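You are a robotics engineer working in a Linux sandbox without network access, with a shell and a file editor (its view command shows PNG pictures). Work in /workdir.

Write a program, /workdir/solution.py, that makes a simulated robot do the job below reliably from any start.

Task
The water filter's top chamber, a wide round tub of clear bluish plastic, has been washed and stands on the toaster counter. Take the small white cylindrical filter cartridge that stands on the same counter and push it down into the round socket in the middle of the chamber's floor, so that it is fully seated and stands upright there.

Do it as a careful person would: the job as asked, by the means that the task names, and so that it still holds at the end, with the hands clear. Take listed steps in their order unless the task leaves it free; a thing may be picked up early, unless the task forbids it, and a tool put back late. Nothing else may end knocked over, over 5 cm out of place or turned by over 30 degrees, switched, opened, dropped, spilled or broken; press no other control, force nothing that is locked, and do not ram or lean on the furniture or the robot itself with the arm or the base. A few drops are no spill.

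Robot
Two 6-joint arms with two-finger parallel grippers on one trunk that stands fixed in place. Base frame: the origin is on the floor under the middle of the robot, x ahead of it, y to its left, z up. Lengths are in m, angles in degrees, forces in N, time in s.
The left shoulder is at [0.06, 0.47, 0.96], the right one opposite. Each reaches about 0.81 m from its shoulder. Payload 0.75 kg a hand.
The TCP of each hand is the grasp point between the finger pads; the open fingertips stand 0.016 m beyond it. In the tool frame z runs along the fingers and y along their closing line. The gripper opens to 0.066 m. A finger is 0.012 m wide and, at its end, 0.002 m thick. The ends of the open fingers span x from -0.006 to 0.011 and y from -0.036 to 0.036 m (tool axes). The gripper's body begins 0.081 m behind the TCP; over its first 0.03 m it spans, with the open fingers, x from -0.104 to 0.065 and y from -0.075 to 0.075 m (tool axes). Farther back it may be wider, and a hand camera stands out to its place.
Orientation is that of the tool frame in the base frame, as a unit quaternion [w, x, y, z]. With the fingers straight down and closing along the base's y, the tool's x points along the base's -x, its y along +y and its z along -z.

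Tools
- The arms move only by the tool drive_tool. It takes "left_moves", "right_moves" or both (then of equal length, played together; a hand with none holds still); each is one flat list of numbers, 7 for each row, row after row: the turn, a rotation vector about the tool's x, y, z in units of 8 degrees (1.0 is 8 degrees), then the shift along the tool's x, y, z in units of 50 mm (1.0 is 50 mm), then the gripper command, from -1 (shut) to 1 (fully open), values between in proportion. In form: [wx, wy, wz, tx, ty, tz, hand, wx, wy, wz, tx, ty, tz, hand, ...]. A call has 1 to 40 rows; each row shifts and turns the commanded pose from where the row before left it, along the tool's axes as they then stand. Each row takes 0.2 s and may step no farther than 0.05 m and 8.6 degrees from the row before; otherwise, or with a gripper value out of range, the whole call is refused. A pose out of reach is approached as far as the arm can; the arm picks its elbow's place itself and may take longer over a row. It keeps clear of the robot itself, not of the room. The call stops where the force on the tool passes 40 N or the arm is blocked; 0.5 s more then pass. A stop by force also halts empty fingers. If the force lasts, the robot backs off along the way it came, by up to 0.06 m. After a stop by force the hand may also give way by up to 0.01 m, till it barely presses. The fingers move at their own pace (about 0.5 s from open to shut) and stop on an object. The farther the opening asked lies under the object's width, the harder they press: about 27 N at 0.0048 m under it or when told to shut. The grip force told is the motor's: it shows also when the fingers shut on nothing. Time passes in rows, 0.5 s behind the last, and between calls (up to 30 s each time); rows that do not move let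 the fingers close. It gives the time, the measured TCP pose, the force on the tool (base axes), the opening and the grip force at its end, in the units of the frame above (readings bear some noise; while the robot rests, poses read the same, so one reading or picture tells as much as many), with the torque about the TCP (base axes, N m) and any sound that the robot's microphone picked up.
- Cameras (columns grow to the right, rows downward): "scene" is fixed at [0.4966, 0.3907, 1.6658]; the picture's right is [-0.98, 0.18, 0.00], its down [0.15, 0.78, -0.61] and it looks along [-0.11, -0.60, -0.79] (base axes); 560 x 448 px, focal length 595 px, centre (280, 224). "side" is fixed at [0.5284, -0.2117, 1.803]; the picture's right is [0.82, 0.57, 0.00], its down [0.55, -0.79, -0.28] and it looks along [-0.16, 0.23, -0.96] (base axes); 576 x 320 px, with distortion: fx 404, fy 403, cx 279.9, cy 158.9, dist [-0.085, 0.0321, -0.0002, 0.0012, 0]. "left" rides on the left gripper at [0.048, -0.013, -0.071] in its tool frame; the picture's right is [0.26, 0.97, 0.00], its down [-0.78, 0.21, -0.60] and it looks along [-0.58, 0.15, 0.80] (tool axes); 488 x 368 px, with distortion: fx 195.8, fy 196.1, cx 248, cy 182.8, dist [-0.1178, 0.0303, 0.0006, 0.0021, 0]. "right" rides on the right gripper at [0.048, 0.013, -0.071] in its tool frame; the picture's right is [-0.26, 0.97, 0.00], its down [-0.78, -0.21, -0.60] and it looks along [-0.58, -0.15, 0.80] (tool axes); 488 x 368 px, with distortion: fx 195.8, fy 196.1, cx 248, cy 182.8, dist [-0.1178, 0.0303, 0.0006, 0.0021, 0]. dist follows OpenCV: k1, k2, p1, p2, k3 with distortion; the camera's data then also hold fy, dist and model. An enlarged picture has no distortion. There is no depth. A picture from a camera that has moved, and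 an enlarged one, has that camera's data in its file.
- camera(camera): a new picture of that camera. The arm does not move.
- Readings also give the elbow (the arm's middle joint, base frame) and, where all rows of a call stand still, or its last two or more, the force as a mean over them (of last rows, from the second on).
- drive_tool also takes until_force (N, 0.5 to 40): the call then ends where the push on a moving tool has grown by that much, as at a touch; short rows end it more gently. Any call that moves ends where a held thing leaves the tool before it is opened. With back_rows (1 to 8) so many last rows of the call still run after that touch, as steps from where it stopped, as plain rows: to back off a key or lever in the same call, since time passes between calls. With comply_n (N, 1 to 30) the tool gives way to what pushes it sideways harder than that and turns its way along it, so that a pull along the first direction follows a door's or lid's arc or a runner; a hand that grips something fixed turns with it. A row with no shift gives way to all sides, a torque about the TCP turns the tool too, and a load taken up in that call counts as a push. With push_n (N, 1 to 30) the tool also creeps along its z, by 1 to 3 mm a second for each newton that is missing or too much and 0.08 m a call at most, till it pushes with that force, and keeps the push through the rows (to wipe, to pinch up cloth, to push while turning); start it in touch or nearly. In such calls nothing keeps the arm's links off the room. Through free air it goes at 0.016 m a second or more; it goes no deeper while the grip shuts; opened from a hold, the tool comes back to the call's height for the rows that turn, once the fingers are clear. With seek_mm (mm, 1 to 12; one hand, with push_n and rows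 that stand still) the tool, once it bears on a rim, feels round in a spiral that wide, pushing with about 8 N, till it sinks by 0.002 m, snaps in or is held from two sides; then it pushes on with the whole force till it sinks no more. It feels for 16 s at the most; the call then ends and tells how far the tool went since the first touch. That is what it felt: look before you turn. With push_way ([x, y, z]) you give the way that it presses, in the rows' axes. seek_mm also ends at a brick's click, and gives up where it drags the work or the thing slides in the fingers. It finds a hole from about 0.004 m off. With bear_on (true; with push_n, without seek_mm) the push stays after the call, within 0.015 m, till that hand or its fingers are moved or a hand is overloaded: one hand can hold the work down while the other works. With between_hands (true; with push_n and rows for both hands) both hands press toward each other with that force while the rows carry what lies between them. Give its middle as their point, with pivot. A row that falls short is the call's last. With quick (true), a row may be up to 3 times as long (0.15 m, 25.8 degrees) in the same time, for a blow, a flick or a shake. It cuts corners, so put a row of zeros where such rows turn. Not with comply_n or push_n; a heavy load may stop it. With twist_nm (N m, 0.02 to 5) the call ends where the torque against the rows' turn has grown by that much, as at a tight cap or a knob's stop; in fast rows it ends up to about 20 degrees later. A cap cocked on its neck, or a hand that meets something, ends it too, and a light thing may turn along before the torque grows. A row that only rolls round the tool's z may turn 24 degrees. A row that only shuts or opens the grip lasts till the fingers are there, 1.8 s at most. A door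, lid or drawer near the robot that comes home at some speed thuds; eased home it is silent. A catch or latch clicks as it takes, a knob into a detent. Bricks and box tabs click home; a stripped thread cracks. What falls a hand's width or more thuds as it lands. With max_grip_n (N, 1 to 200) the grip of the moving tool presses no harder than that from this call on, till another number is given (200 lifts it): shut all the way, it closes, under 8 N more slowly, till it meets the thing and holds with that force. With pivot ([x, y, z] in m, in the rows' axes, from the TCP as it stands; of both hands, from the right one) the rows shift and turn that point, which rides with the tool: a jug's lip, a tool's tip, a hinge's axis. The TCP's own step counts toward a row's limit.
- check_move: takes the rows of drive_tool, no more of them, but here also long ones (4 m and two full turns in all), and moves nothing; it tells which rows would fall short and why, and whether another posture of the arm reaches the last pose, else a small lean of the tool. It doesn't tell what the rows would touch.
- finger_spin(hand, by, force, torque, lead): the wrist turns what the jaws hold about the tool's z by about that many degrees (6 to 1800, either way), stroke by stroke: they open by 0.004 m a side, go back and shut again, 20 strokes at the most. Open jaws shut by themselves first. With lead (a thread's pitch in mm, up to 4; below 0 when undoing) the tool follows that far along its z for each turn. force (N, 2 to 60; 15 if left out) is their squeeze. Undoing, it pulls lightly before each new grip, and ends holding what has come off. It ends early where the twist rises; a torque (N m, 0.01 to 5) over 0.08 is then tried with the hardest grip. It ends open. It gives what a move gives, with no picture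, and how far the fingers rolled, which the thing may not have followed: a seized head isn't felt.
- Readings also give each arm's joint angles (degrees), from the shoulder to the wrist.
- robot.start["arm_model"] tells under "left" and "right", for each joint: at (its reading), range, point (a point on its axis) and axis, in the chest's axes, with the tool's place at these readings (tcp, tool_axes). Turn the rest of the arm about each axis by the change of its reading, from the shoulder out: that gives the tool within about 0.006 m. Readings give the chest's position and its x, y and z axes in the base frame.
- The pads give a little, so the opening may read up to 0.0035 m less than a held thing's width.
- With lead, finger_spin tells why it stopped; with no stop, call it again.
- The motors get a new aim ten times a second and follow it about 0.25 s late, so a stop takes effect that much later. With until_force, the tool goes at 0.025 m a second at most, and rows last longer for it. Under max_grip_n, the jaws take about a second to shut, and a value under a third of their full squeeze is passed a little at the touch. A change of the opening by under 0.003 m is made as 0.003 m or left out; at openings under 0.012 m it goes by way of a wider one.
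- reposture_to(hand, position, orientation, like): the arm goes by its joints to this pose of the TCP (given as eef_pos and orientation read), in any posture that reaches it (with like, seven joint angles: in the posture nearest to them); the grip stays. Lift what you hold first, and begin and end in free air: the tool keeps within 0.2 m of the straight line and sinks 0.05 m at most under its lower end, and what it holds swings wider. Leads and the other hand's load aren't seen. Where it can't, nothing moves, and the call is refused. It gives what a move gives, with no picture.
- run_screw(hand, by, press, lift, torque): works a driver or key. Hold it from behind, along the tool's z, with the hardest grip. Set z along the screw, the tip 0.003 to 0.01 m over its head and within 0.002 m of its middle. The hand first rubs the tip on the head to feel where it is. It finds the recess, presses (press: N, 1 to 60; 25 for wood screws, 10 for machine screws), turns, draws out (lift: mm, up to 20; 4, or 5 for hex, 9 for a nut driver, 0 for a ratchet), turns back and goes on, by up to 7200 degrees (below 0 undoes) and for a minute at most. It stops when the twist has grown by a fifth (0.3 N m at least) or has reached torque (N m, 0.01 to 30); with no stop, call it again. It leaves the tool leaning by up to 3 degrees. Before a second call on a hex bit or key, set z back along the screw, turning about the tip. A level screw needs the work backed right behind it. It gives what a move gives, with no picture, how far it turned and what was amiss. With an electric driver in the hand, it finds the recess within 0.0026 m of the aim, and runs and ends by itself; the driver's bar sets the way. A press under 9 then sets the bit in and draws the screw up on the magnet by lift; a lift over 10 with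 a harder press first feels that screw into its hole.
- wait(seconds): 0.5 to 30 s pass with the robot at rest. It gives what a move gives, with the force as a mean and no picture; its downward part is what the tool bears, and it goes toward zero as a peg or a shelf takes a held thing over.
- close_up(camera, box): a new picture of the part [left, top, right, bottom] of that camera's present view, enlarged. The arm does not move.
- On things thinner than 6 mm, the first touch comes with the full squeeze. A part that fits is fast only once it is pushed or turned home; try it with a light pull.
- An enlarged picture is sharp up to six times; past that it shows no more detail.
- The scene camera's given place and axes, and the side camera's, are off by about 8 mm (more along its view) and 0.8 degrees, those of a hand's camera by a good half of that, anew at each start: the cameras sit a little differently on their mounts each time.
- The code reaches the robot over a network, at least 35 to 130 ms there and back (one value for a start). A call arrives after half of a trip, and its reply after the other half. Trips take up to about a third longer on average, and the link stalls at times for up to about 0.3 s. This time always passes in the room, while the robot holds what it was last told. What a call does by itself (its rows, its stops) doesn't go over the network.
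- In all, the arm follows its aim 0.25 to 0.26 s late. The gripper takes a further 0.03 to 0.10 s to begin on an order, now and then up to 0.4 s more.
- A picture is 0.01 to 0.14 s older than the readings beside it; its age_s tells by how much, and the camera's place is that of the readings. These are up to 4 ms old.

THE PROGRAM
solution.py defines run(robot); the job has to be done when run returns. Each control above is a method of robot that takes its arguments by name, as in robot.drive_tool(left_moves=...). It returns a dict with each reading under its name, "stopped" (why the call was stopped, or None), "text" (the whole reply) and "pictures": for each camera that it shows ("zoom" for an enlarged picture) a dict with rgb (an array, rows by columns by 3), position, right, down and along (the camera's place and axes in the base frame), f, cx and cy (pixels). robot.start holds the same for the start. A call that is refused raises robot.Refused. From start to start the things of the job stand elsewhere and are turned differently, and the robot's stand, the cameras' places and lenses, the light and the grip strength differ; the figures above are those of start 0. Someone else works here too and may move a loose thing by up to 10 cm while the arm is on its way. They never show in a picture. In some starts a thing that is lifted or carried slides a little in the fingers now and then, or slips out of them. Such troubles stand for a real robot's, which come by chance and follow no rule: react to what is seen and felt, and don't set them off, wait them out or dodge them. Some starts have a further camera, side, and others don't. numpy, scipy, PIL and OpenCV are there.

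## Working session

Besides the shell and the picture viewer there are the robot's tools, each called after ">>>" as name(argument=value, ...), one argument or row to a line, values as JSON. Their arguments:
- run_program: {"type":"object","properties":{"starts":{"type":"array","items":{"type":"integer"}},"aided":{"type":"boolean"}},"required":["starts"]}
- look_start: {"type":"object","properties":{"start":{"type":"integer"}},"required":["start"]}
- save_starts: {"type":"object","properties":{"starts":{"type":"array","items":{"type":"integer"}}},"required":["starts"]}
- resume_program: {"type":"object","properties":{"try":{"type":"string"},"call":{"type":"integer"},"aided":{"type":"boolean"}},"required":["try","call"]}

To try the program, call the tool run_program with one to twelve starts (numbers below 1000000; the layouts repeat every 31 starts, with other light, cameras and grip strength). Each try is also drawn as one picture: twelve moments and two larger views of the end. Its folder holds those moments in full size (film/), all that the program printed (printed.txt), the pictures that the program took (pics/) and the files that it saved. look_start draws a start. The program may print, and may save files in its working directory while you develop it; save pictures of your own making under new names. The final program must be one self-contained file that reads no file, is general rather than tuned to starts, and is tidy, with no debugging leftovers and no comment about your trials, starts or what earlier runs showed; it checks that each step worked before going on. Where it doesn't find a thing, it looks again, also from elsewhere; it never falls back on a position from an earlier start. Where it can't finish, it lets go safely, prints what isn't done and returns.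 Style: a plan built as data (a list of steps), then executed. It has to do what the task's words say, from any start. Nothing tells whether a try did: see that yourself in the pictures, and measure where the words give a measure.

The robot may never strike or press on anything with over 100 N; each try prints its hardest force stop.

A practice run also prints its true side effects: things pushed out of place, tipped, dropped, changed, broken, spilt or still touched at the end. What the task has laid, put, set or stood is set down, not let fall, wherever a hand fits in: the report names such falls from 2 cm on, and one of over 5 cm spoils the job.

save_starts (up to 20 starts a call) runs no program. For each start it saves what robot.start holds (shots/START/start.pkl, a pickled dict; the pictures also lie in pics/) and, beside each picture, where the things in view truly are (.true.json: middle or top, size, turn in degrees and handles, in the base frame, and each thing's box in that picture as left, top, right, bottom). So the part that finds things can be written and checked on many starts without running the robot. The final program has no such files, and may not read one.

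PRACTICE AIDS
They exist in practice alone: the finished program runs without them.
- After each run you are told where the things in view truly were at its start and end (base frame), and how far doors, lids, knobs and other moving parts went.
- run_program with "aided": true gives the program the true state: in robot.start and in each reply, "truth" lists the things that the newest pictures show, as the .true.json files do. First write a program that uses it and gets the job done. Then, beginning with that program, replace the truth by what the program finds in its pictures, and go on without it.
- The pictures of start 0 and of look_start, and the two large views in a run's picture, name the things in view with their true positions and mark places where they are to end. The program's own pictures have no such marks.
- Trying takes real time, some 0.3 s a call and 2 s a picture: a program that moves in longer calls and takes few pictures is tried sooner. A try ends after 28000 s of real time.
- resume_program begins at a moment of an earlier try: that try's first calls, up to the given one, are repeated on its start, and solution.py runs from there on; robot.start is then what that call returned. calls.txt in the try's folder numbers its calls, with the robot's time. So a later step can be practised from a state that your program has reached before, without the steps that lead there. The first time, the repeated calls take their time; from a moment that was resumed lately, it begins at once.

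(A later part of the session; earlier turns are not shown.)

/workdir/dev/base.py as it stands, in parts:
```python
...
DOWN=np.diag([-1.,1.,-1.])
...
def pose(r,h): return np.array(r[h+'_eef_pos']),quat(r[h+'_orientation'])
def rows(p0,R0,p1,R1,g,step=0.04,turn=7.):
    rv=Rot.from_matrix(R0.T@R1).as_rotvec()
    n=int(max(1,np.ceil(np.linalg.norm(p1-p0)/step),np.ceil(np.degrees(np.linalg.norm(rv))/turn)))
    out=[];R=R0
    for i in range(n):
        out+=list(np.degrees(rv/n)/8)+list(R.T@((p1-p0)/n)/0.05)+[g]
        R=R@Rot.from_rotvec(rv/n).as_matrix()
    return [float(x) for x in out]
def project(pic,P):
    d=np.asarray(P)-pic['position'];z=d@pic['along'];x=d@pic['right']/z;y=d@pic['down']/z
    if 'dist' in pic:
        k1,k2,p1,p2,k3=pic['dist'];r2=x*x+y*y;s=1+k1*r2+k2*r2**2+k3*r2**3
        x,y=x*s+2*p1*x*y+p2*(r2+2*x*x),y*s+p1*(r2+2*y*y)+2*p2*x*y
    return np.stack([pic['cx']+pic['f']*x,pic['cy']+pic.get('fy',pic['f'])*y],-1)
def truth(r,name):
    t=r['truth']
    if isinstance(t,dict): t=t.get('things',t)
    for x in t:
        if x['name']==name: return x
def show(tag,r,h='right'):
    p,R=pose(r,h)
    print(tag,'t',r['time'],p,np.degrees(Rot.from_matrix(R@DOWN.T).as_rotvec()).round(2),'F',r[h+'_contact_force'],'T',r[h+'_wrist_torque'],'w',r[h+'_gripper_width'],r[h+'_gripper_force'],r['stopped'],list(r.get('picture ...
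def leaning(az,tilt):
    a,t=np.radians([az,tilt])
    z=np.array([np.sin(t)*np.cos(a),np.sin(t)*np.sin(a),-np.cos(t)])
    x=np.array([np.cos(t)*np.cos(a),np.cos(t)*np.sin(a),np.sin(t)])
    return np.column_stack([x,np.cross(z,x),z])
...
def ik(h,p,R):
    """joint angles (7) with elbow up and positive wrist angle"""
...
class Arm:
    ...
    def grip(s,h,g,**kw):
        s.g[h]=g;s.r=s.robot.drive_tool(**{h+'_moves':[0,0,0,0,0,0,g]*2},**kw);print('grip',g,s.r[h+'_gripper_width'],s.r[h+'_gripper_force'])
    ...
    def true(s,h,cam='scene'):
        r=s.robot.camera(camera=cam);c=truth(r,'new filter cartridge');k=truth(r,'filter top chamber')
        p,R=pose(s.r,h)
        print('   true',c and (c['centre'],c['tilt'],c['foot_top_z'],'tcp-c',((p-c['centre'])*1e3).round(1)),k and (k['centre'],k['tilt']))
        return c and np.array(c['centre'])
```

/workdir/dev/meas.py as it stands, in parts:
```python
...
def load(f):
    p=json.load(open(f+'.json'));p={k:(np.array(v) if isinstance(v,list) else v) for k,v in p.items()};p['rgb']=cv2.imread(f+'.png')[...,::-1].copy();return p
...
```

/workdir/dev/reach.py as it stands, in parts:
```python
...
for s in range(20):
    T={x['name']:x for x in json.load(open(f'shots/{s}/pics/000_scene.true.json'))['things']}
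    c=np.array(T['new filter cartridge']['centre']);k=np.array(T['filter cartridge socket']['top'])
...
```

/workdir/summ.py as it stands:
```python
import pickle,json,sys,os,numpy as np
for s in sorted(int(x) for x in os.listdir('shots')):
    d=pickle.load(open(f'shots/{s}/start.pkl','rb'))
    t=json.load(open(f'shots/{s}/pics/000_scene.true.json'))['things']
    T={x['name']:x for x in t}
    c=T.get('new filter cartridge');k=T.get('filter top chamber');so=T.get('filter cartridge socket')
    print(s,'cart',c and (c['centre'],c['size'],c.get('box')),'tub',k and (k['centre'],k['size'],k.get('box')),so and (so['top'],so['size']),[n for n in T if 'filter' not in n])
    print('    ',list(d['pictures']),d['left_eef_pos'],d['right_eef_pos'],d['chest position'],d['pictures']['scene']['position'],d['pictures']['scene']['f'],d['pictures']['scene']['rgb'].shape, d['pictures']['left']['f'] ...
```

```bash
cd /workdir; python3 summ.py | tail -40 | cut -c1-170 | awk 'NR%2==1{printf "%s ", substr($0,1,32)} NR%2==0{print substr($0,5,140)}'; python3 -c "
import pickle,numpy as np,cv2
ims=[]
for s in (2,5,6,13,14,17,33,36,44,48):
    d=pickle.load(open(f'shots/{s}/start.pkl','rb'))
    im=d['pictures']['scene']['rgb'];f=cv2.GaussianBlur(im.astype(np.float32),(0,0),0.7)+12
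    b=np.log(f[...,2]/f[...,0]);b-=np.median(b)
    g=np.clip(128+b*400,0,255).astype(np.uint8)
    ims.append(np.vstack([cv2.resize(im,(380,304)),cv2.resize(np.dstack([g]*3),(380,304))]))
m=np.vstack([np.hstack(ims[i*5:i*5+5]) for i in range(2)])
cv2.imwrite('m.png',m[...,::-1])
"
```

```text
31 cart ([0.488, -0.163, 0.947],  ['scene', 'right', 'left', 'side'] [0.2824, 0.0687, 1.1359] [0.2226, -0.6837, 1.1274] [0.0002, 0.0002, 0.9598] [0.4562 0.3351 1.7363] 615.4
32 cart ([0.588, -0.281, 0.947],  ['scene', 'right', 'left', 'side'] [0.3005, 0.4693, 1.158] [0.3036, -0.2878, 1.1373] [0.0, 0.0, 0.9598] [ 0.5198 -0.4601  1.7749] 410.0 (44
33 cart ([0.614, -0.17, 0.947],   ['scene', 'right', 'left', 'side'] [0.2809, 0.0756, 1.1356] [0.3031, -0.1841, 1.1367] [0.0001, 0.0002, 0.96] [0.5458 0.4381 1.5813] 615.4 (
34 cart ([0.468, -0.134, 0.947],  ['scene', 'right', 'left', 'side'] [0.3007, 0.4705, 1.1573] [0.3092, -0.1729, 1.1363] [-0.0, 0.0001, 0.9599] [ 0.4212 -0.7954  1.7243] 615.
35 cart ([0.505, -0.16, 0.947],   ['scene', 'right', 'left', 'side'] [0.3005, 0.4694, 1.1691] [0.2863, -0.2084, 1.1723] [-0.0001, 0.0001, 0.9601] [0.6715 0.6803 1.6445] 615.
36 cart ([0.681, -0.155, 0.947],  ['scene', 'right', 'left', 'side'] [0.2772, 0.0863, 1.1354] [0.2986, -0.1907, 1.1377] [0.0001, -0.0001, 0.9599] [0.5864 0.5682 1.5444] 556.
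37 cart ([0.486, -0.284, 0.947],  ['scene', 'right', 'left', 'side'] [0.3975, 0.4699, 1.1332] [0.3146, -0.2762, 1.1375] [-0.0002, -0.0001, 0.96] [0.3615 0.6179 1.7565] 615.4
38 cart ([0.569, -0.171, 0.947],  ['scene', 'right', 'left', 'side'] [0.28, 0.0772, 1.1354] [0.3106, -0.1696, 1.136] [0.0001, -0.0001, 0.96] [0.592  0.4245 1.5707] 604.0 (44
39 cart ([0.609, -0.225, 0.947],  ['scene', 'right', 'left', 'side'] [0.2807, 0.0764, 1.1356] [0.2815, -0.215, 1.1367] [0.0001, -0.0001, 0.96] [0.6641 0.4177 1.59  ] 550.5 (
40 cart ([0.588, -0.188, 0.947],  ['scene', 'right', 'left', 'side'] [0.3972, 0.4692, 1.1339] [0.2729, -0.2262, 1.1374] [0.0, 0.0002, 0.9599] [0.7411 0.653  1.6753] 615.4 (4
41 cart ([0.453, -0.135, 0.947],  ['scene', 'right', 'left', 'side'] [0.2796, 0.0771, 1.1357] [0.2886, -0.2054, 1.1372] [0.0001, 0.0, 0.9599] [0.5358 0.3369 1.6809] 615.4 (4
42 cart ([0.555, -0.151, 0.947],  ['scene', 'right', 'left', 'side'] [0.2789, 0.0821, 1.1361] [0.2814, -0.2152, 1.1374] [-0.0002, 0.0, 0.96] [0.5952 0.4525 1.568 ] 607.5 (44
43 cart ([0.648, -0.183, 0.947],  ['scene', 'right', 'left', 'side'] [0.3974, 0.4707, 1.134] [0.2764, -0.2218, 1.1379] [0.0, 0.0001, 0.96] [ 0.57   -0.4714  1.6922] 615.4 (4
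44 cart ([0.641, -0.192, 0.947],  ['scene', 'right', 'left', 'side'] [0.3006, 0.4696, 1.1584] [0.3134, -0.2776, 1.1376] [0.0, 0.0001, 0.96] [ 0.4347 -0.4822  1.727 ] 526.6 (
45 cart ([0.569, -0.126, 0.947],  ['scene', 'right', 'left', 'side'] [0.2705, 0.1046, 1.1361] [0.2478, -0.6632, 1.1565] [-0.0002, 0.0001, 0.9599] [0.5532 0.5233 1.6382] 542.
46 cart ([0.498, -0.314, 0.947],  ['scene', 'right', 'left', 'side'] [0.3972, 0.4696, 1.134] [0.3347, -0.331, 1.1382] [-0.0, -0.0001, 0.9599] [ 0.4062 -0.5893  1.674 ] 452.3
47 cart ([0.651, -0.176, 0.947],  ['scene', 'right', 'left', 'side'] [0.3008, 0.4703, 1.1579] [0.2207, -0.6858, 1.1299] [0.0001, 0.0001, 0.9601] [0.0461 0.6053 1.7794] 465.6
48 cart ([0.596, -0.225, 0.947],  ['scene', 'right', 'left', 'side'] [0.283, 0.0643, 1.1361] [0.2063, -0.6959, 1.1299] [-0.0, 0.0001, 0.96] [0.5895 0.3928 1.5856] 566.7 (448
49 cart ([0.503, -0.107, 0.947],  ['scene', 'right', 'left', 'side'] [0.272, 0.1012, 1.1362] [0.3007, -0.1879, 1.1615] [0.0, 0.0002, 0.9601] [0.5799 0.4908 1.5504] 587.4 (44
50 cart ([0.545, -0.174, 0.947],  ['scene', 'right', 'left', 'side'] [0.2798, 0.0781, 1.1356] [0.2787, -0.2196, 1.1725] [0.0002, -0.0001, 0.9602] [0.4621 0.501  1.5272] 615.
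```

View /workdir/m.png

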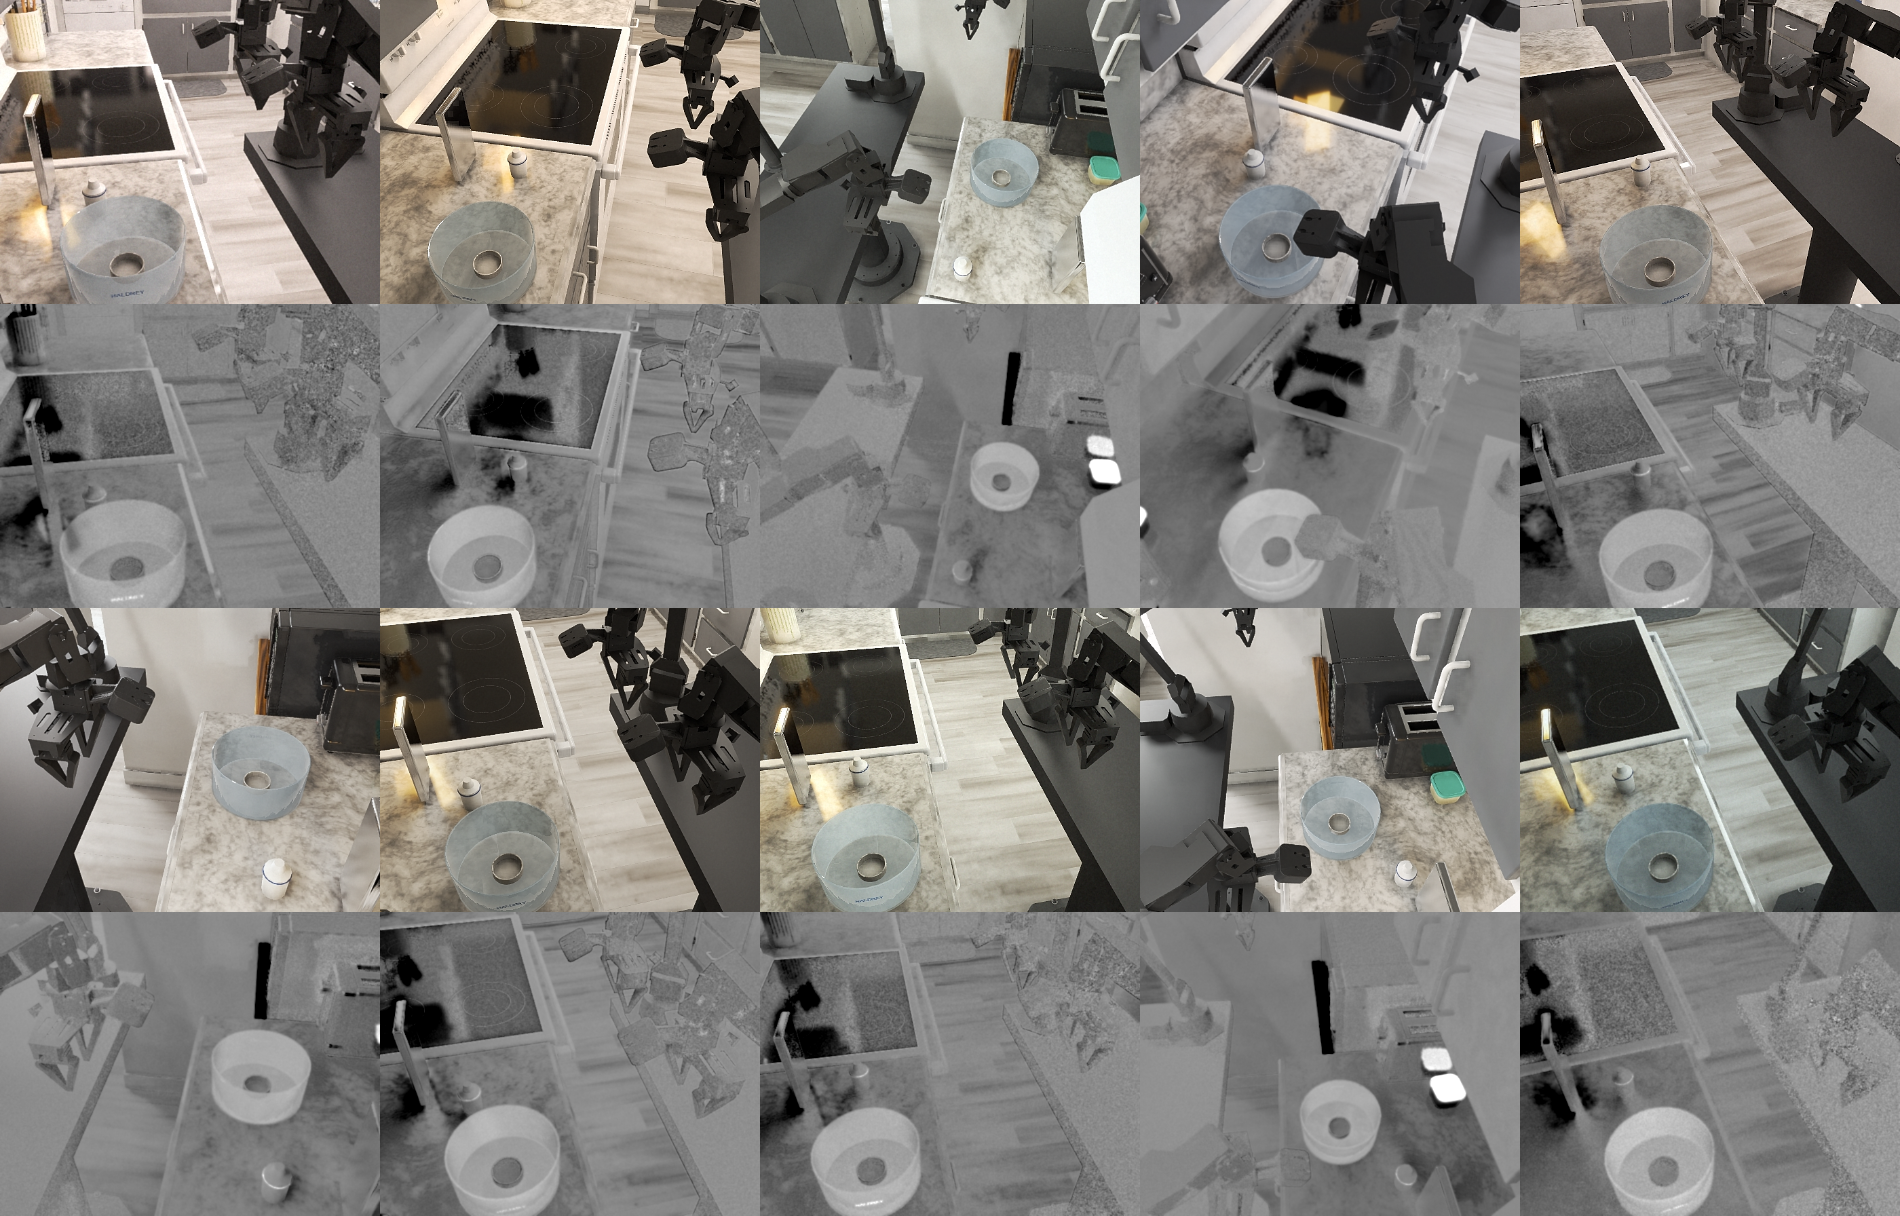

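```bash
cd /workdir; cat > dev/collect.py <<'E'
class Arm2(Arm):
    def __init__(s,robot):
        Arm.__init__(s,robot);s.cmd={h:pose(s.r,h) for h in ('left','right')};s.log=[];s.shots=[]
    def to(s,h,p,R,step=0.04,tag='to',**kw):
        """command so that measured + delta = target"""
        pc,Rc=s.cmd[h];pm,Rm=pose(s.r,h)
        p1=pc+p-pm;R1=R@Rm.T@Rc
        s.r=s.robot.drive_tool(**{h+'_moves':rows(pc,Rc,p1,R1,s.g[h],step)},**kw)
        s.cmd[h]=(p1,R1) if not s.r['stopped'] else pose(s.r,h)
        p0,R0=pose(s.r,h)
        s.log.append(dict(h=h,cmd=s.cmd[h],meas=(p0,R0),F=s.r[h+'_contact_force'],T=s.r[h+'_wrist_torque'],stop=s.r['stopped'],tgt=(p,R)))
        print(tag,'t',s.r['time'],p0,'err',((p0-p)*1e3).round(1),np.degrees(Rot.from_matrix(R0@R.T).as_rotvec()).round(1),'D %.3f'%ik(h,p0,R0)[1],'F',s.r[h+'_contact_force'],'w',s.r[h+'_gripper_width'],s.r['stopped'] or '')
    def fine(s,h,p,R,n=2,tol=0.0015,**kw):
        for i in range(n):
            s.to(h,p,R,**kw)
            if np.linalg.norm(pose(s.r,h)[0]-p)<tol: break
    def shot(s,h,tag,box=None):
        r=s.robot.camera(camera=h) if box is None else s.robot.close_up(camera=h,box=box)
        s.shots.append(dict(tag=tag,h=h,pic=r['pictures'][h if box is None else 'zoom'],box=box,truth=r.get('truth'),pose=pose(s.r,h),w=s.r[h+'_gripper_width']))
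        return r
    def tr(s,h,tag):
        r=s.shot(h,tag);c=truth(r,'new filter cartridge');k=truth(r,'filter top chamber');p,R=pose(s.r,h)
        print('   true',tag,c and (c['centre'],c['tilt'],'tcp-c',((p-c['centre'])*1e3).round(1)),k and (k['centre'],k['tilt']))
        return c and np.array(c['centre']),k and np.array(k['centre'])
def run(robot):
    A=Arm2(robot)
    try: job(robot,A)
    finally: pickle.dump(dict(log=A.log,shots=A.shots,start={k:v for k,v in robot.start.items()}),open('data.pkl','wb'))
def job(robot,A):
    r=robot.start;h='right';TH=56;Z=np.array([0,0,1.]);BOX=[128,90,368,271]
    c=np.array(truth(r,'new filter cartridge')['centre']);s=np.array(truth(r,'filter cartridge socket')['top'])
    c[2]=0.91
    A.to('left',np.array([0.28,0.45,1.12]),DOWN)
    m=(c+s)/2;m[2]=0.95
    pic=r['pictures']['scene'];u,v=project(pic,m+[0,-0.1,0]);u=np.clip(u,100,460);v=np.clip(v,80,368)
    z=robot.close_up(camera='scene',box=[int(u-100),int(v-80),int(u+100),int(v+80)]);A.shots.append(dict(tag='scene',pic=z['pictures']['zoom'],truth=z['truth']))
    az=lambda p,d:np.degrees(np.arctan2(p[1]+0.47,p[0]-0.06))+d
    R=leaning(az(c,20),TH);u=np.array([R[0,2],R[1,2],0]);u/=np.linalg.norm(u)
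    A.to(h,c-0.14*u+0.2*Z,R);c,k=A.tr(h,'far');c[2]=0.91
    R=leaning(az(c,20),TH);u=np.array([R[0,2],R[1,2],0]);u/=np.linalg.norm(u)
    for i in range(3):
        A.to(h,c-0.06*u+0.13*Z,R);c2,k=A.tr(h,'near');c2[2]=0.91;A.shot(h,'near',BOX)
        if np.linalg.norm(c2-c)<0.005: break
        c=c2
    A.to(h,c-0.03*u+0.095*Z,R,step=0.01);A.tr(h,'close');A.shot(h,'close',BOX)
    A.fine(h,c-0.004*u+0.074*Z,R,n=3,step=0.008);c2,k=A.tr(h,'at');A.shot(h,'at',BOX)
    A.grip(h,-1);A.tr(h,'held');A.shot(h,'held',BOX)
    if A.r['right_gripper_width']<0.01: return
    A.to(h,c+0.14*Z,R,step=0.015);A.tr(h,'lift')
    R=leaning(az(s,11),TH);u=np.array([R[0,2],R[1,2],0]);u/=np.linalg.norm(u)
    A.to(h,c+0.2*Z,leaning(az(c,20),TH),step=0.02)
    s=k.copy();s[2]=0.91
    A.to(h,s-0.15*u+0.2*Z,R,step=0.02);c,k=A.tr(h,'outside');A.shot(h,'outside',BOX)
    if c[2]<1.0: return
    s=k.copy();s[2]=0.91
    A.to(h,s-0.04*u+0.195*Z,R,step=0.02);c,k=A.tr(h,'over')
    for z,b in ((0.09,0.02),(0.073,0.0),(0.066,0.0),(0.058,0),(0.05,0),(0.04,0)):
        p,_=pose(A.r,h)
        if np.linalg.norm(p-c)>0.07: return
        A.to(h,p+s+z*Z-b*u-c,R,step=0.006);c,k=A.tr(h,'down%d'%(z*1e3))
    A.r=robot.drive_tool(right_moves=[0,0,0,0,0,0,-1]*25,push_n=25,push_way=list(pose(A.r,h)[1].T@-Z));show('push',A.r);print([l for l in A.r['text'].split('\n') if not l.startswith(('left','right','chest','time'))]);A.tr(h,'pushed')
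    A.r=robot.wait(seconds=0.5);show('after',A.r)
    A.cmd[h]=pose(A.r,h)
    A.grip(h,0.6);A.tr(h,'open');A.shot(h,'open',BOX)
    p,_=pose(A.r,h)
    A.to(h,p+0.07*Z-0.03*u,R,step=0.02);A.tr(h,'up');A.shot(h,'up',BOX)
    A.to(h,p+0.13*Z-0.10*u,R,step=0.02);A.tr(h,'away');A.shot(h,'away',BOX)
E
cat dev/base.py dev/collect.py > solution.py
```

```text
(no output)
```

>>> run_program(
  starts=[0,2,6,13],
  aided=true,
)

```text
start 0: the program ran to its end; ended at 29 s after 34 calls; force stops 0; side effects: filter cartridge is still touched; picture: runs/011_start0/film.png
truly, at the start (base frame, m): new filter cartridge middle [0.488, -0.163, 0.947], turned -91.0 degrees; filter cartridge socket top [0.56, 0.06, 0.918], turned 180.0 degrees; filter top chamber middle [0.56, 0.06, 0.955], turned 180.0 degrees
truly, at the end (base frame, m): new filter cartridge middle [0.555, 0.047, 0.97], turned -106.0 degrees; filter cartridge socket top [0.56, 0.06, 0.918], turned 180.0 degrees; filter top chamber middle [0.56, 0.06, 0.955], turned 180.0 degrees; toaster cancel button middle [0.701, 0.216, 0.995], slid to -0.0 (shut 0.0, open 0.002); toaster shade dial middle [0.697, 0.252, 0.96], turned to 100.0 degrees (shut 0.0, open 200.0); cutlery drawer middle [0.629, 0.002, 0.75], slid to 0.0 (shut 0.0, open 0.417); toaster lever middle [0.787, 0.252, 1.027], slid to -0.0 (shut 0.0, open 0.055); microwave popcorn button middle [0.58, 0.427, 1.045], slid to -0.0 (shut 0.0, open 0.002); lid middle [0.86, 0.132, 0.956], turned -175.0 degrees; small food tub middle [0.86, 0.132, 0.934], turned -175.0 degrees; microwave one minute button middle [0.58, 0.427, 1.021], slid to -0.0 (shut 0.0, open 0.002); microwave start button middle [0.58, 0.375, 0.946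], slid to -0.0 (shut 0.0, open 0.002); microwave four minute button middle [0.58, 0.427, 0.998], slid to -0.0 (shut 0.0, open 0.002); toaster middle [0.825, 0.252, 1.001], turned -90.0 degrees; microwave stop button middle [0.58, 0.427, 0.946], slid to -0.0 (shut 0.0, open 0.002); microwave door release button middle [0.58, 0.401, 0.895], slid to -0.0 (shut 0.0, open 0.002)
truly, parts that move: microwave popcorn button slides from 0 (shut) to 2 (open) mm: -0 at the start, -0 to -0 on the way, -0 at the end; microwave one minute button slides from 0 (shut) to 2 (open) mm: -0 at the start, -0 to -0 on the way, -0 at the end; microwave four minute button slides from 0 (shut) to 2 (open) mm: -0 at the start, -0 to -0 on the way, -0 at the end; microwave door release button slides from 0 (shut) to 2 (open) mm: -0 at the start, -0 to -0 on the way, -0 at the end; microwave door turns from 0 (shut) to 92 (open) degrees: 0 at the start, 0 to 0 on the way, 0 at the end; cutlery drawer slides from 0 (shut) to 417 (open) mm: 0 at the start, 0 to 0 on the way, 0 at the end; toaster cancel button slides from 0 (shut) to 2 (open) mm: -0 at the start, -0 to -0 on the way, -0 at the end; toaster shade dial turns from 0 (shut) to 200 (open) degrees: 100 at the start, 100 to 100 on the way, 100 at the end
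 w 0.066 
   true far ([0.488, -0.163, 0.947], 0, 'tcp-c', array([ -77.8, -115.3,  158.4])) ([0.56, 0.06, 0.955], 0)
to t 8.4 [ 0.4489 -0.217   1.0449] err [-5.2 -4.5  4.9] [ 0.4 -0.3 -0.6] D 0.371 F [-12.4, -5.8, -2.3] w 0.066 
   true near ([0.545, -0.157, 0.947], 0, 'tcp-c', array([-96.1, -60. ,  97.9])) ([0.56, 0.06, 0.955], 0)
to t 9.8 [ 0.5117 -0.2026  1.0395] err [ 0.6  3.9 -0.5] [ 0.3 -0.3 -0. ] D 0.425 F [-14.5, -4.2, -1.7] w 0.066 
   true near ([0.552, -0.156, 0.947], 0, 'tcp-c', array([-40.3, -46.6,  92.5])) ([0.56, 0.06, 0.955], 0)
to t 10.8 [ 0.5179 -0.2057  1.0398] err [-0.2 -0.2 -0.2] [-0.  -0.2  0.2] D 0.431 F [-15.5, -4.3, -3.4] w 0.066 
   true near ([0.552, -0.156, 0.947], 0, 'tcp-c', array([-34.1, -49.7,  92.8])) ([0.56, 0.06, 0.955], 0)
to t 12.6 [ 0.5351 -0.1839  1.0051] err [ 0.  -3.1  0.1] [-0.4  0.3 -0.4] D 0.440 F [-14.2, -7.3, -0.2] w 0.066 
   true close ([0.552, -0.156, 0.947], 0, 'tcp-c', array([-16.9, -27.9,  58.1])) ([0.56, 0.06, 0.955], 0)
to t 14.5 [ 0.5508 -0.1588  0.984 ] err [1.1 0.5 0. ] [-0.   0.4  0.1] D 0.456 F [-14.1, -7.7, 1.0] w 0.066 
   true at ([0.552, -0.156, 0.947], 0, 'tcp-c', array([-1.2, -2.8, 37. ])) ([0.56, 0.06, 0.955], 0)
grip -1 0.0172 26.8
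   true held ([0.541, -0.152, 0.948], 0, 'tcp-c', array([11.4, -4.3, 39.4])) ([0.56, 0.06, 0.955], 0)
to t 17.9 [ 0.5551 -0.1581  1.0214] err [  3.1  -2.1 -28.6] [-1.2  2.4 -0.4] D 0.478 F [-0.7, -1.0, -9.7] w 0.0172 
   true lift ([0.543, -0.158, 0.979], 4, 'tcp-c', array([12.1, -0.1, 42.4])) ([0.56, 0.06, 0.955], 0)
to t 19.7 [ 0.5554 -0.1545  1.1104] err [3.4 1.5 0.4] [-0.6 -0.1  0.3] D 0.509 F [0.2, -1.1, -9.8] w 0.0172 
to t 21.6 [ 0.4797 -0.064   1.1182] err [-0.1  2.7  8.2] [ 0.2 -0.7 -0.2] D 0.501 F [14.4, 10.6, 0.3] w 0.0172 
   true outside ([0.474, -0.07, 1.072], 3, 'tcp-c', array([ 5.7,  6. , 46.2])) ([0.56, 0.06, 0.955], 0)
to t 23.6 [0.5343 0.0209 1.118 ] err [-4.3 -5.3 13. ] [ 0.8 -1.2  0.2] D 0.583 F [-21.4, -20.2, -12.5] w 0.0172 
   true over ([0.532, 0.014, 1.072], 3, 'tcp-c', array([ 2.3,  6.9, 46. ])) ([0.56, 0.06, 0.955], 0)
to t 27.1 [0.5516 0.0504 1.046 ] err [-0.   0.4  0. ] [-0.1  0.1  0.2] D 0.589 F [-23.6, -22.4, -7.4] w 0.0172 
   true down90 ([0.547, 0.042, 1.0], 3, 'tcp-c', array([ 4.6,  8.4, 46. ])) ([0.56, 0.06, 0.955], 0)
to t 28.8 [0.567  0.0687 1.0511] err [ 2.4  0.3 22.1] [ 2.  -1.6 -0.4] D 0.605 F [-9.7, -9.4, 4.8] w 0.0172 
   true down73 ([0.555, 0.048, 0.97], 4, 'tcp-c', array([12. , 20.7, 81.1])) ([0.56, 0.06, 0.955], 0)

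start 2: the program ran to its end; ended at 20 s after 22 calls; force stops 0; side effects: none; picture: runs/011_start2/film.png
truly, at the start (base frame, m): new filter cartridge middle [0.614, -0.17, 0.947], turned -64.0 degrees; filter cartridge socket top [0.56, 0.01, 0.918], turned 180.0 degrees; filter top chamber middle [0.56, 0.01, 0.955], turned 180.0 degrees
truly, at the end (base frame, m): new filter cartridge middle [0.614, -0.165, 0.947], turned -61.0 degrees; filter cartridge socket top [0.56, 0.01, 0.918], turned 180.0 degrees; filter top chamber middle [0.56, 0.01, 0.955], turned 180.0 degrees; microwave popcorn button middle [0.58, 0.377, 1.045], slid to -0.0 (shut 0.0, open 0.002); microwave one minute button middle [0.58, 0.377, 1.021], slid to -0.0 (shut 0.0, open 0.002); microwave potato button middle [0.58, 0.351, 1.045], slid to -0.0 (shut 0.0, open 0.002); microwave two minute button middle [0.58, 0.351, 1.021], slid to -0.0 (shut 0.0, open 0.002); microwave four minute button middle [0.58, 0.377, 0.998], slid to -0.0 (shut 0.0, open 0.002); microwave drink button middle [0.58, 0.325, 1.045], slid to -0.0 (shut 0.0, open 0.002); microwave five minute button middle [0.58, 0.351, 0.998], slid to -0.0 (shut 0.0, open 0.002); microwave three minute button middle [0.58, 0.325, 1.021], slid to -0.0 (shut 0.0, open 0.002); microwave plus ten seconds button middle [0.58, 0.377, 0.974], slid to -0.0 (shut 0.0, open 0.002); microwave six minute button middle [0.58, 0.325, 0.998], slid to -0.0 (shut 0.0, open 0.002); microwave plus thirty seconds button middle [0.58, 0.351, 0.974], slid to -0.0 (shut 0.0, open 0.002); microwave stop button middle [0.58, 0.377, 0.946], slid to -0.0 (shut 0.0, open 0.002); microwave plus sixty seconds button middle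 [0.58, 0.325, 0.974], slid to -0.0 (shut 0.0, open 0.002)
truly, parts that move: microwave door turns from 0 (shut) to 92 (open) degrees: 0 at the start, 0 to 0 on the way, 0 at the end; microwave door release button slides from 0 (shut) to 2 (open) mm: -0 at the start, -0 to -0 on the way, -0 at the end; cutlery drawer slides from 0 (shut) to 417 (open) mm: 0 at the start, 0 to 0 on the way, 0 at the end; microwave drink button slides from 0 (shut) to 2 (open) mm: -0 at the start, -0 to -0 on the way, -0 at the end; microwave three minute button slides from 0 (shut) to 2 (open) mm: -0 at the start, -0 to -0 on the way, -0 at the end; toaster cancel button slides from 0 (shut) to 2 (open) mm: -0 at the start, -0 to -0 on the way, -0 at the end; toaster shade dial turns from 0 (shut) to 200 (open) degrees: 100 at the start, 100 to 100 on the way, 100 at the end; microwave six minute button slides from 0 (shut) to 2 (open) mm: -0 at the start, -0 to -0 on the way, -0 at the end
to t 2.7 [0.2818 0.4495 1.1153] err [ 1.8 -0.5 -4.7] [-0.8  0.7 -0.2] D 0.420 F [9.9, -2.1, 6.8] w 0.066 
to t 7.3 [ 0.5234 -0.2745  1.1026] err [ 2.3  0.3 -7.4] [-0.1  0.9  0.9] D 0.445 F [13.9, 2.1, 4.7] w 0.066 
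   true far ([0.614, -0.17, 0.947], 0, 'tcp-c', array([ -90.6, -104.5,  155.6])) ([0.56, 0.01, 0.955], 0)
to t 8.5 [ 0.5685 -0.2172  1.0468] err [-5.7 -2.3  6.8] [ 0.3 -0.4 -0.6] D 0.461 F [-15.5, -5.1, -1.5] w 0.066 
   true near ([0.614, -0.17, 0.947], 0, 'tcp-c', array([-45.5, -47.2,  99.8])) ([0.56, 0.01, 0.955], 0)
to t 10.4 [ 0.5956 -0.1927  1.0063] err [ 1.5 -0.3  1.3] [ 0.1  0.2 -0.5] D 0.479 F [-16.3, -6.6, 0.7] w 0.066 
   true close ([0.614, -0.17, 0.947], 0, 'tcp-c', array([-18.4, -22.7,  59.3])) ([0.56, 0.01, 0.955], 0)
to t 12.1 [ 0.6109 -0.1725  0.9845] err [-0.4  0.5  0.5] [ 0.1 -0.2  0.1] D 0.492 F [-15.1, -7.4, 1.5] w 0.066 
   true at ([0.614, -0.17, 0.947], 0, 'tcp-c', array([-3.1, -2.5, 37.5])) ([0.56, 0.01, 0.955], 0)
grip -1 0.0187 33.0
   true held ([0.614, -0.168, 0.948], 1, 'tcp-c', array([-1.6, -3.8, 37.2])) ([0.56, 0.01, 0.955], 0)
to t 15.7 [ 0.6158 -0.1679  1.0225] err [  1.8   2.1 -27.5] [-0.9  2.1  0.1] D 0.517 F [7.6, 2.5, 3.1] w 0.0 stopped in row 5 (right hand): the held thing left the tool; the commanded pose is now the measured one
   true lift ([0.614, -0.165, 0.947], 0, 'tcp-c', array([ 1.8, -2.9, 75.5])) ([0.56, 0.01, 0.955], 0)
to t 17.3 [ 0.6161 -0.1689  1.0869] err [  2.1   1.1 -23.1] [-0.7  2.  -0. ] D 0.542 F [-0.4, 0.8, -8.4] w 0.0 
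to t 19.5 [ 0.4743 -0.1121  1.124 ] err [ 0.7  0.5 14. ] [-0.  -1.1 -0.1] D 0.474 F [16.8, 8.8, 4.6] w 0.0 
   true outside ([0.614, -0.165, 0.947], 0, 'tcp-c', array([-139.7,   52.9,  177. ])) ([0.56, 0.01, 0.955], 0)

start 6: the program ran to its end; ended at 41 s after 48 calls; force stops 0; side effects: none; picture: runs/011_start6/film.png
truly, at the start (base frame, m): new filter cartridge middle [0.486, -0.284, 0.947], turned 109.0 degrees; filter cartridge socket top [0.56, 0.01, 0.918], turned 180.0 degrees; microwave popcorn button middle [0.58, 0.377, 1.045], slid to -0.0 (shut 0.0, open 0.002); microwave one minute button middle [0.58, 0.377, 1.021], slid to -0.0 (shut 0.0, open 0.002); microwave potato button middle [0.58, 0.351, 1.045], slid to -0.0 (shut 0.0, open 0.002); microwave two minute button middle [0.58, 0.351, 1.021], slid to -0.0 (shut 0.0, open 0.002); microwave four minute button middle [0.58, 0.377, 0.998], slid to -0.0 (shut 0.0, open 0.002); microwave drink button middle [0.58, 0.325, 1.045], slid to -0.0 (shut 0.0, open 0.002); microwave five minute button middle [0.58, 0.351, 0.998], slid to -0.0 (shut 0.0, open 0.002); microwave three minute button middle [0.58, 0.325, 1.021], slid to -0.0 (shut 0.0, open 0.002); microwave plus ten seconds button middle [0.58, 0.377, 0.974], slid to -0.0 (shut 0.0, open 0.002); microwave door middle [0.592, 0.594, 0.995], turned to 0.0 degrees (shut 0.0, open 92.0); microwave six minute button middle [0.58, 0.325, 0.998], slid to -0.0 (shut 0.0, open 0.002); microwave plus thirty seconds button middle [0.58, 0.351, 0.974], slid to -0.0 (shut 0.0, open 0.002); microwave stop button middle [0.58, 0.377, 0.946], slid to -0.0 (shut 0.0, open 0.002); microwave plus sixty seconds button middle [0.58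, 0.325, 0.974], slid to -0.0 (shut 0.0, open 0.002)
truly, at the end (base frame, m): new filter cartridge middle [0.538, -0.018, 0.953], turned 165.0 degrees; filter cartridge socket top [0.541, -0.001, 0.918], turned -177.0 degrees; filter top chamber middle [0.541, -0.001, 0.955], turned -177.0 degrees; microwave popcorn button middle [0.58, 0.377, 1.045], slid to -0.0 (shut 0.0, open 0.002); microwave one minute button middle [0.58, 0.377, 1.021], slid to -0.0 (shut 0.0, open 0.002); microwave potato button middle [0.58, 0.351, 1.045], slid to -0.0 (shut 0.0, open 0.002); toaster cancel button middle [0.701, 0.166, 0.995], slid to -0.0 (shut 0.0, open 0.002); microwave two minute button middle [0.58, 0.351, 1.021], slid to -0.0 (shut 0.0, open 0.002); microwave four minute button middle [0.58, 0.377, 0.998], slid to -0.0 (shut 0.0, open 0.002); microwave drink button middle [0.58, 0.325, 1.045], slid to -0.0 (shut 0.0, open 0.002); microwave five minute button middle [0.58, 0.351, 0.998], slid to -0.0 (shut 0.0, open 0.002); microwave three minute button middle [0.58, 0.325, 1.021], slid to -0.0 (shut 0.0, open 0.002); microwave plus ten seconds button middle [0.58, 0.377, 0.974], slid to -0.0 (shut 0.0, open 0.002); microwave six minute button middle [0.58, 0.325, 0.998], slid to -0.0 (shut 0.0, open 0.002); microwave plus thirty seconds button middle [0.58, 0.351, 0.974], slid to -0.0 (shut 0.0, open 0.002); microwave stop button middle [0.58, 0.377, 0.946], slid to -0.0 (shut 0.0, open 0.002)
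truly, parts that move: microwave popcorn button slides from 0 (shut) to 2 (open) mm: -0 at the start, -0 to -0 on the way, -0 at the end; microwave one minute button slides from 0 (shut) to 2 (open) mm: -0 at the start, -0 to -0 on the way, -0 at the end; microwave potato button slides from 0 (shut) to 2 (open) mm: -0 at the start, -0 to -0 on the way, -0 at the end; microwave two minute button slides from 0 (shut) to 2 (open) mm: -0 at the start, -0 to -0 on the way, -0 at the end; microwave four minute button slides from 0 (shut) to 2 (open) mm: -0 at the start, -0 to -0 on the way, -0 at the end; microwave drink button slides from 0 (shut) to 2 (open) mm: -0 at the start, -0 to -0 on the way, -0 at the end; microwave five minute button slides from 0 (shut) to 2 (open) mm: -0 at the start, -0 to -0 on the way, -0 at the end; microwave three minute button slides from 0 (shut) to 2 (open) mm: -0 at the start, -0 to -0 on the way, -0 at the end
c', array([ -0.6, -10.3,  33.2])) ([0.56, 0.01, 0.955], 0)
to t 19.6 [ 0.5392 -0.0222  1.1047] err [ 2.2  0.5 -0.3] [-0.2 -0.3  0. ] D 0.557 F [-20.4, -17.3, -10.8] w 0.019 
   true over ([0.538, -0.01, 1.073], 5, 'tcp-c', array([  1.2, -12.2,  31.7])) ([0.56, 0.01, 0.955], 0)
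to t 22.8 [ 0.5498 -0.0139  1.0394] err [0.1 4.6 7.7] [ 0.4 -0.5  0.3] D 0.541 F [4.8, 3.5, 6.1] w 0.019 
   true down90 ([0.547, -0.001, 1.006], 6, 'tcp-c', array([  2.8, -12.9,  33.4])) ([0.56, 0.01, 0.955], 0)
to t 24.4 [ 0.5616 -0.0047  1.0085] err [-1.2 -1.8 -7.9] [-0.2  0.9  0.1] D 0.549 F [-21.2, -15.7, -3.8] w 0.019 
   true down73 ([0.558, 0.008, 0.975], 4, 'tcp-c', array([  3.6, -12.7,  33.5])) ([0.56, 0.01, 0.955], 0)
to t 25.3 [ 0.5648 -0.005   1.0087] err [ 1.2 -2.3 -0.8] [-0.6  0.3 -0.4] D 0.551 F [-20.1, -15.2, -2.8] w 0.019 
   true down66 ([0.562, 0.007, 0.976], 5, 'tcp-c', array([  2.8, -12. ,  32.7])) ([0.56, 0.01, 0.955], 0)
to t 26.3 [ 0.5657 -0.0004  1.009 ] err [2.9 1.6 8.3] [ 0.7 -0.9 -0.4] D 0.550 F [5.2, 3.6, 6.4] w 0.019 
   true down58 ([0.563, 0.013, 0.976], 6, 'tcp-c', array([  2.7, -13.4,  33. ])) ([0.56, 0.01, 0.955], 0)
to t 27.5 [ 0.563  -0.0007  1.0012] err [0.3 2.7 8.2] [ 1.1 -0.5  0.1] D 0.546 F [13.7, 9.8, 11.7] w 0.019 
   true down50 ([0.559, 0.013, 0.968], 6, 'tcp-c', array([  4. , -13.7,  33.2])) ([0.56, 0.01, 0.955], 0)
to t 29.0 [ 0.563  -0.0011  1.0011] err [-1.   2.6 17.9] [ 1.7 -0.8 -0.4] D 0.543 F [11.7, 8.1, 17.9] w 0.019 
   true down40 ([0.559, 0.013, 0.968], 7, 'tcp-c', array([  4. , -14.1,  33.1])) ([0.56, 0.01, 0.955], 0)
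push t 34.6 [ 0.5656 -0.0008  1.0002] [  66.27   33.79 -111.56] F [6.0, 4.0, 30.1] T [0.07, 0.35, 0.39] w 0.019 33.1 None []
[]
   true pushed ([0.562, 0.014, 0.967], 9, 'tcp-c', array([  3.6, -14.8,  33.2])) ([0.563, 0.013, 0.955], 0)
after t 35.7 [ 0.5657 -0.0009  1.0001] [  66.28   33.79 -111.72] F [4.3, 2.6, 29.0] T [0.15, 0.27, 0.37] w 0.019 33.1 None []
grip 0.6 0.0524 0.1
   true open ([0.556, -0.005, 0.954], 65, 'tcp-c', array([13.8, -2. , 30.7])) ([0.562, 0.012, 0.956], 1)
to t 38.4 [ 0.5466 -0.0236  0.9744] err [ -5.9   7.9 -80.3] [-6.3  3.9  2.9] D 0.537 F [-1.6, -0.6, -9.6] w 0.053 
   true up ([0.538, -0.018, 0.953], 63, 'tcp-c', array([ 8.6, -5.6, 21.4])) ([0.541, -0.001, 0.955], 0)
to t 40.7 [ 0.528  -0.0735  1.1269] err [15.8 15.2 12.2] [-0.4 -0.1  0.1] D 0.534 F [-0.9, 0.2, -9.0] w 0.053 
   true away ([0.538, -0.018, 0.953], 64, 'tcp-c', array([-10. , -55.5, 173.9])) ([0.541, -0.001, 0.955], 0)

start 13: the program ran to its end; ended at 17 s after 18 calls; force stops 4, the hardest at 62 N; side effects: none; picture: runs/011_start13/film.png
truly, at the start (base frame, m): new filter cartridge middle [0.641, -0.192, 0.947], turned 25.0 degrees; filter cartridge socket top [0.51, -0.04, 0.918], turned 180.0 degrees; filter top chamber middle [0.51, -0.04, 0.955], turned 180.0 degrees; microwave three minute button middle [0.53, 0.275, 1.021], slid to -0.0 (shut 0.0, open 0.002); microwave six minute button middle [0.53, 0.275, 0.998], slid to -0.0 (shut 0.0, open 0.002); microwave plus sixty seconds button middle [0.53, 0.275, 0.974], slid to -0.0 (shut 0.0, open 0.002); microwave start button middle [0.53, 0.275, 0.946], slid to -0.0 (shut 0.0, open 0.002); toaster cancel button middle [0.651, 0.116, 0.995], slid to -0.0 (shut 0.0, open 0.002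); toaster shade dial middle [0.647, 0.152, 0.96], turned to 100.0 degrees (shut 0.0, open 200.0); microwave door release button middle [0.53, 0.301, 0.895], slid to -0.0 (shut 0.0, open 0.002)
truly, at the end (base frame, m): new filter cartridge middle [0.641, -0.192, 0.947], turned 25.0 degrees; filter cartridge socket top [0.51, -0.04, 0.918], turned 180.0 degrees; filter top chamber middle [0.51, -0.04, 0.955], turned 180.0 degrees; cutlery drawer middle [0.579, -0.098, 0.75], slid to 0.0 (shut 0.0, open 0.417); microwave door middle [0.542, 0.544, 0.995], turned to 0.0 degrees (shut 0.0, open 92.0); microwave three minute button middle [0.53, 0.275, 1.021], slid to -0.0 (shut 0.0, open 0.002); lid middle [0.81, 0.032, 0.956], turned -175.0 degrees; microwave six minute button middle [0.53, 0.275, 0.998], slid to -0.0 (shut 0.0, open 0.002); small food tub middle [0.81, 0.032, 0.934], turned -175.0 degrees; microwave plus sixty seconds button middle [0.53, 0.275, 0.974], slid to -0.0 (shut 0.0, open 0.002); toaster cancel button middle [0.651, 0.116, 0.995], slid to -0.0 (shut 0.0, open 0.002); microwave start button middle [0.53, 0.275, 0.946], slid to -0.0 (shut 0.0, open 0.002); microwave door release button middle [0.53, 0.301, 0.895], slid to -0.0 (shut 0.0, open 0.002); toaster shade dial middle [0.647, 0.152, 0.96], turned to 100.0 degrees (shut 0.0, open 200.0); toaster lever middle [0.737, 0.152, 1.027], slid to -0.0 (shut 0.0, open 0.055); toaster cord middle [0.934, 0.025, 0.981]
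truly, parts that move: microwave three minute button slides from 0 (shut) to 2 (open) mm: -0 at the start, -0 to -0 on the way, -0 at the end; microwave six minute button slides from 0 (shut) to 2 (open) mm: -0 at the start, -0 to -0 on the way, -0 at the end; microwave plus sixty seconds button slides from 0 (shut) to 2 (open) mm: -0 at the start, -0 to -0 on the way, -0 at the end; microwave start button slides from 0 (shut) to 2 (open) mm: -0 at the start, -0 to -0 on the way, -0 at the end; toaster cancel button slides from 0 (shut) to 2 (open) mm: -0 at the start, -0 to -0 on the way, -0 at the end; toaster shade dial turns from 0 (shut) to 200 (open) degrees: 100 at the start, 100 to 100 on the way, 100 at the end; microwave door release button slides from 0 (shut) to 2 (open) mm: -0 at the start, -0 to -0 on the way, -0 at the end; microwave door turns from 0 (shut) to 92 (open) degrees: 0 at the start, 0 to 0 on the way, 0 at the end
to t 2.6 [0.2786 0.4499 1.1181] err [-1.4 -0.1 -1.9] [-0.8  0.7  0. ] D 0.421 F [10.8, -1.0, 8.2] w 0.0661 
to t 7.6 [ 0.5424 -0.2924  1.1157] err [-0.6 -0.4  5.7] [ 0.1 -0.6  0.4] D 0.456 F [2.9, -0.8, 8.0] w 0.0661 
   true far ([0.641, -0.192, 0.947], 0, 'tcp-c', array([ -98.6, -100.4,  168.7])) ([0.51, -0.04, 0.955], 0)
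to t 9.0 [ 0.5981 -0.235   1.0325] err [-0.9 -0.2 -7.5] [-0.2  1.  -0.3] D 0.478 F [-15.8, -5.3, -2.4] w 0.0661 
   true near ([0.641, -0.192, 0.947], 0, 'tcp-c', array([-42.9, -43. ,  85.5])) ([0.51, -0.04, 0.955], 0)
to t 11.2 [ 0.6139 -0.2212  1.0134] err [-6.1 -7.8  8.4] [ 0.7  1.1 -0.6] D 0.487 F [-4.3, -3.1, 3.3] w 0.0644 stopped in row 5 (right hand): the force on the tool passed its limit at 44 N (the readings are from after the stop); the commanded pose is now the measured one
   true close ([0.641, -0.192, 0.947], 0, 'tcp-c', array([-27.1, -29.2,  66.4])) ([0.51, -0.04, 0.955], 0)
to t 12.7 [ 0.6139 -0.2212  1.0137] err [-24.3 -26.3  29.7] [ 0.7  1.6 -0.7] D 0.488 F [-4.5, -2.7, 3.9] w 0.0644 stopped in row 3 (right hand): the force on the tool passed its limit at 43 N (the readings are from after the stop); the commanded pose is now the measured one
to t 13.9 [ 0.6146 -0.2213  1.0141] err [-23.6 -26.4  30.1] [ 1.1  2.1 -0.7] D 0.490 F [-1.4, -0.6, 6.1] w 0.0641 stopped in row 3 (right hand): the force on the tool passed its limit at 54 N (the readings are from after the stop); the commanded pose is now the measured one
to t 15.2 [ 0.6147 -0.2213  1.0142] err [-23.5 -26.4  30.2] [ 1.2  2.2 -0.8] D 0.490 F [-3.0, -2.3, 5.4] w 0.0641 stopped in row 4 (right hand): the force on the tool passed its limit at 62 N (the readings are from after the stop); the commanded pose is now the measured one
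   true at ([0.641, -0.192, 0.947], 0, 'tcp-c', array([-26.3, -29.3,  67.2])) ([0.51, -0.04, 0.955], 0)
grip -1 0.0 19.1
   true held ([0.641, -0.192, 0.947], 0, 'tcp-c', array([-25.3, -30. ,  68. ])) ([0.51, -0.04, 0.955], 0)
```

```bash
cd /workdir; python3 - <<'E'
import pickle,numpy as np,cv2,json,sys
sys.path.insert(0,'dev');from base import *
# top views of the counter, relative to the tub, on the plane of the counter
ims=[]
for s in (0,5,7,9,13,14,16,18):
    d=pickle.load(open(f'shots/{s}/start.pkl','rb'));pic=d['pictures']['side']
    T={x['name']:x for x in json.load(open(f'shots/{s}/pics/000_scene.true.json'))['things']};k=np.array(T['filter cartridge socket']['top'])
    xs=np.arange(0.4,-0.25,-0.0015);ys=np.arange(0.25,-0.45,-0.0015)
    X,Y=np.meshgrid(xs,ys,indexing='ij');P=np.stack([X+k[0],Y+k[1],0*X+0.91],-1)
    uv=project(pic,P).astype(np.float32);im=cv2.remap(pic['rgb'],uv[...,0],uv[...,1],cv2.INTER_LINEAR)
    for x in np.arange(-0.2,0.41,0.1):
        for y in np.arange(-0.4,0.21,0.1): cv2.circle(im,(int((0.25-y)/0.0015),int((0.4-x)/0.0015)),2,(255,0,0),-1)
    c=pic['position']-k;cv2.putText(im,f'{s} cam {c.round(2)}',(5,15),0,0.5,(255,255,0),1);ims.append(im)
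cv2.imwrite('m.png',np.vstack([np.hstack(ims[:4]),np.hstack(ims[4:])])[...,::-1])
E
ls runs/011_start13/pics/*.png | tail -4; head -12 runs/011_start6/printed.txt | cut -c1-170
```

```text
runs/011_start13/pics/016_right.png
runs/011_start13/pics/017_zoom.png
runs/011_start13/pics/019_right.png
runs/011_start13/pics/020_zoom.png
to t 1.2 [0.2851 0.4507 1.1196] err [ 5.1  0.7 -0.4] [0.1 0.1 0. ] D 0.425 F [7.3, 0.3, 7.2] w 0.066 
to t 6.0 [ 0.3861 -0.3801  1.107 ] err [ 1.5  0.4 -3. ] [0.2 0.6 1. ] D 0.334 F [12.9, -2.2, 6.6] w 0.066 
   true far ([0.486, -0.284, 0.947], 0, 'tcp-c', array([-99.9, -96.1, 160. ])) None
to t 7.2 [ 0.4403 -0.3283  1.0492] err [-2.2 -2.9  9.2] [ 0.1 -0.9 -0.7] D 0.326 F [1.2, -2.5, 7.4] w 0.066 
   true near ([0.486, -0.284, 0.947], 0, 'tcp-c', array([-45.7, -44.3, 102.2])) None
to t 9.1 [ 0.4619 -0.3037  0.9991] err [-2.4  1.  -5.9] [-0.2  0.5 -0.1] D 0.325 F [-11.7, -4.4, -0.6] w 0.066 
   true close ([0.486, -0.284, 0.947], 0, 'tcp-c', array([-24.1, -19.7,  52.1])) ([0.56, 0.01, 0.955], 0)
to t 10.6 [ 0.4828 -0.287   0.9836] err [-0.3 -0.2 -0.4] [ 0.3  0.1 -0.1] D 0.338 F [-13.2, -4.7, 0.6] w 0.066 
   true at ([0.486, -0.284, 0.947], 0, 'tcp-c', array([-3.2, -3. , 36.6])) ([0.56, 0.01, 0.955], 0)
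grip -1 0.0211 33.5
   true held ([0.483, -0.279, 0.948], 3, 'tcp-c', array([ 2.4, -6.5, 38.6])) ([0.56, 0.01, 0.955], 0)
to t 13.9 [ 0.4871 -0.2846  1.0302] err [  1.1  -0.6 -19.8] [-0.9  2.2  0.2] D 0.371 F [0.0, 0.5, -11.3] w 0.019 
```

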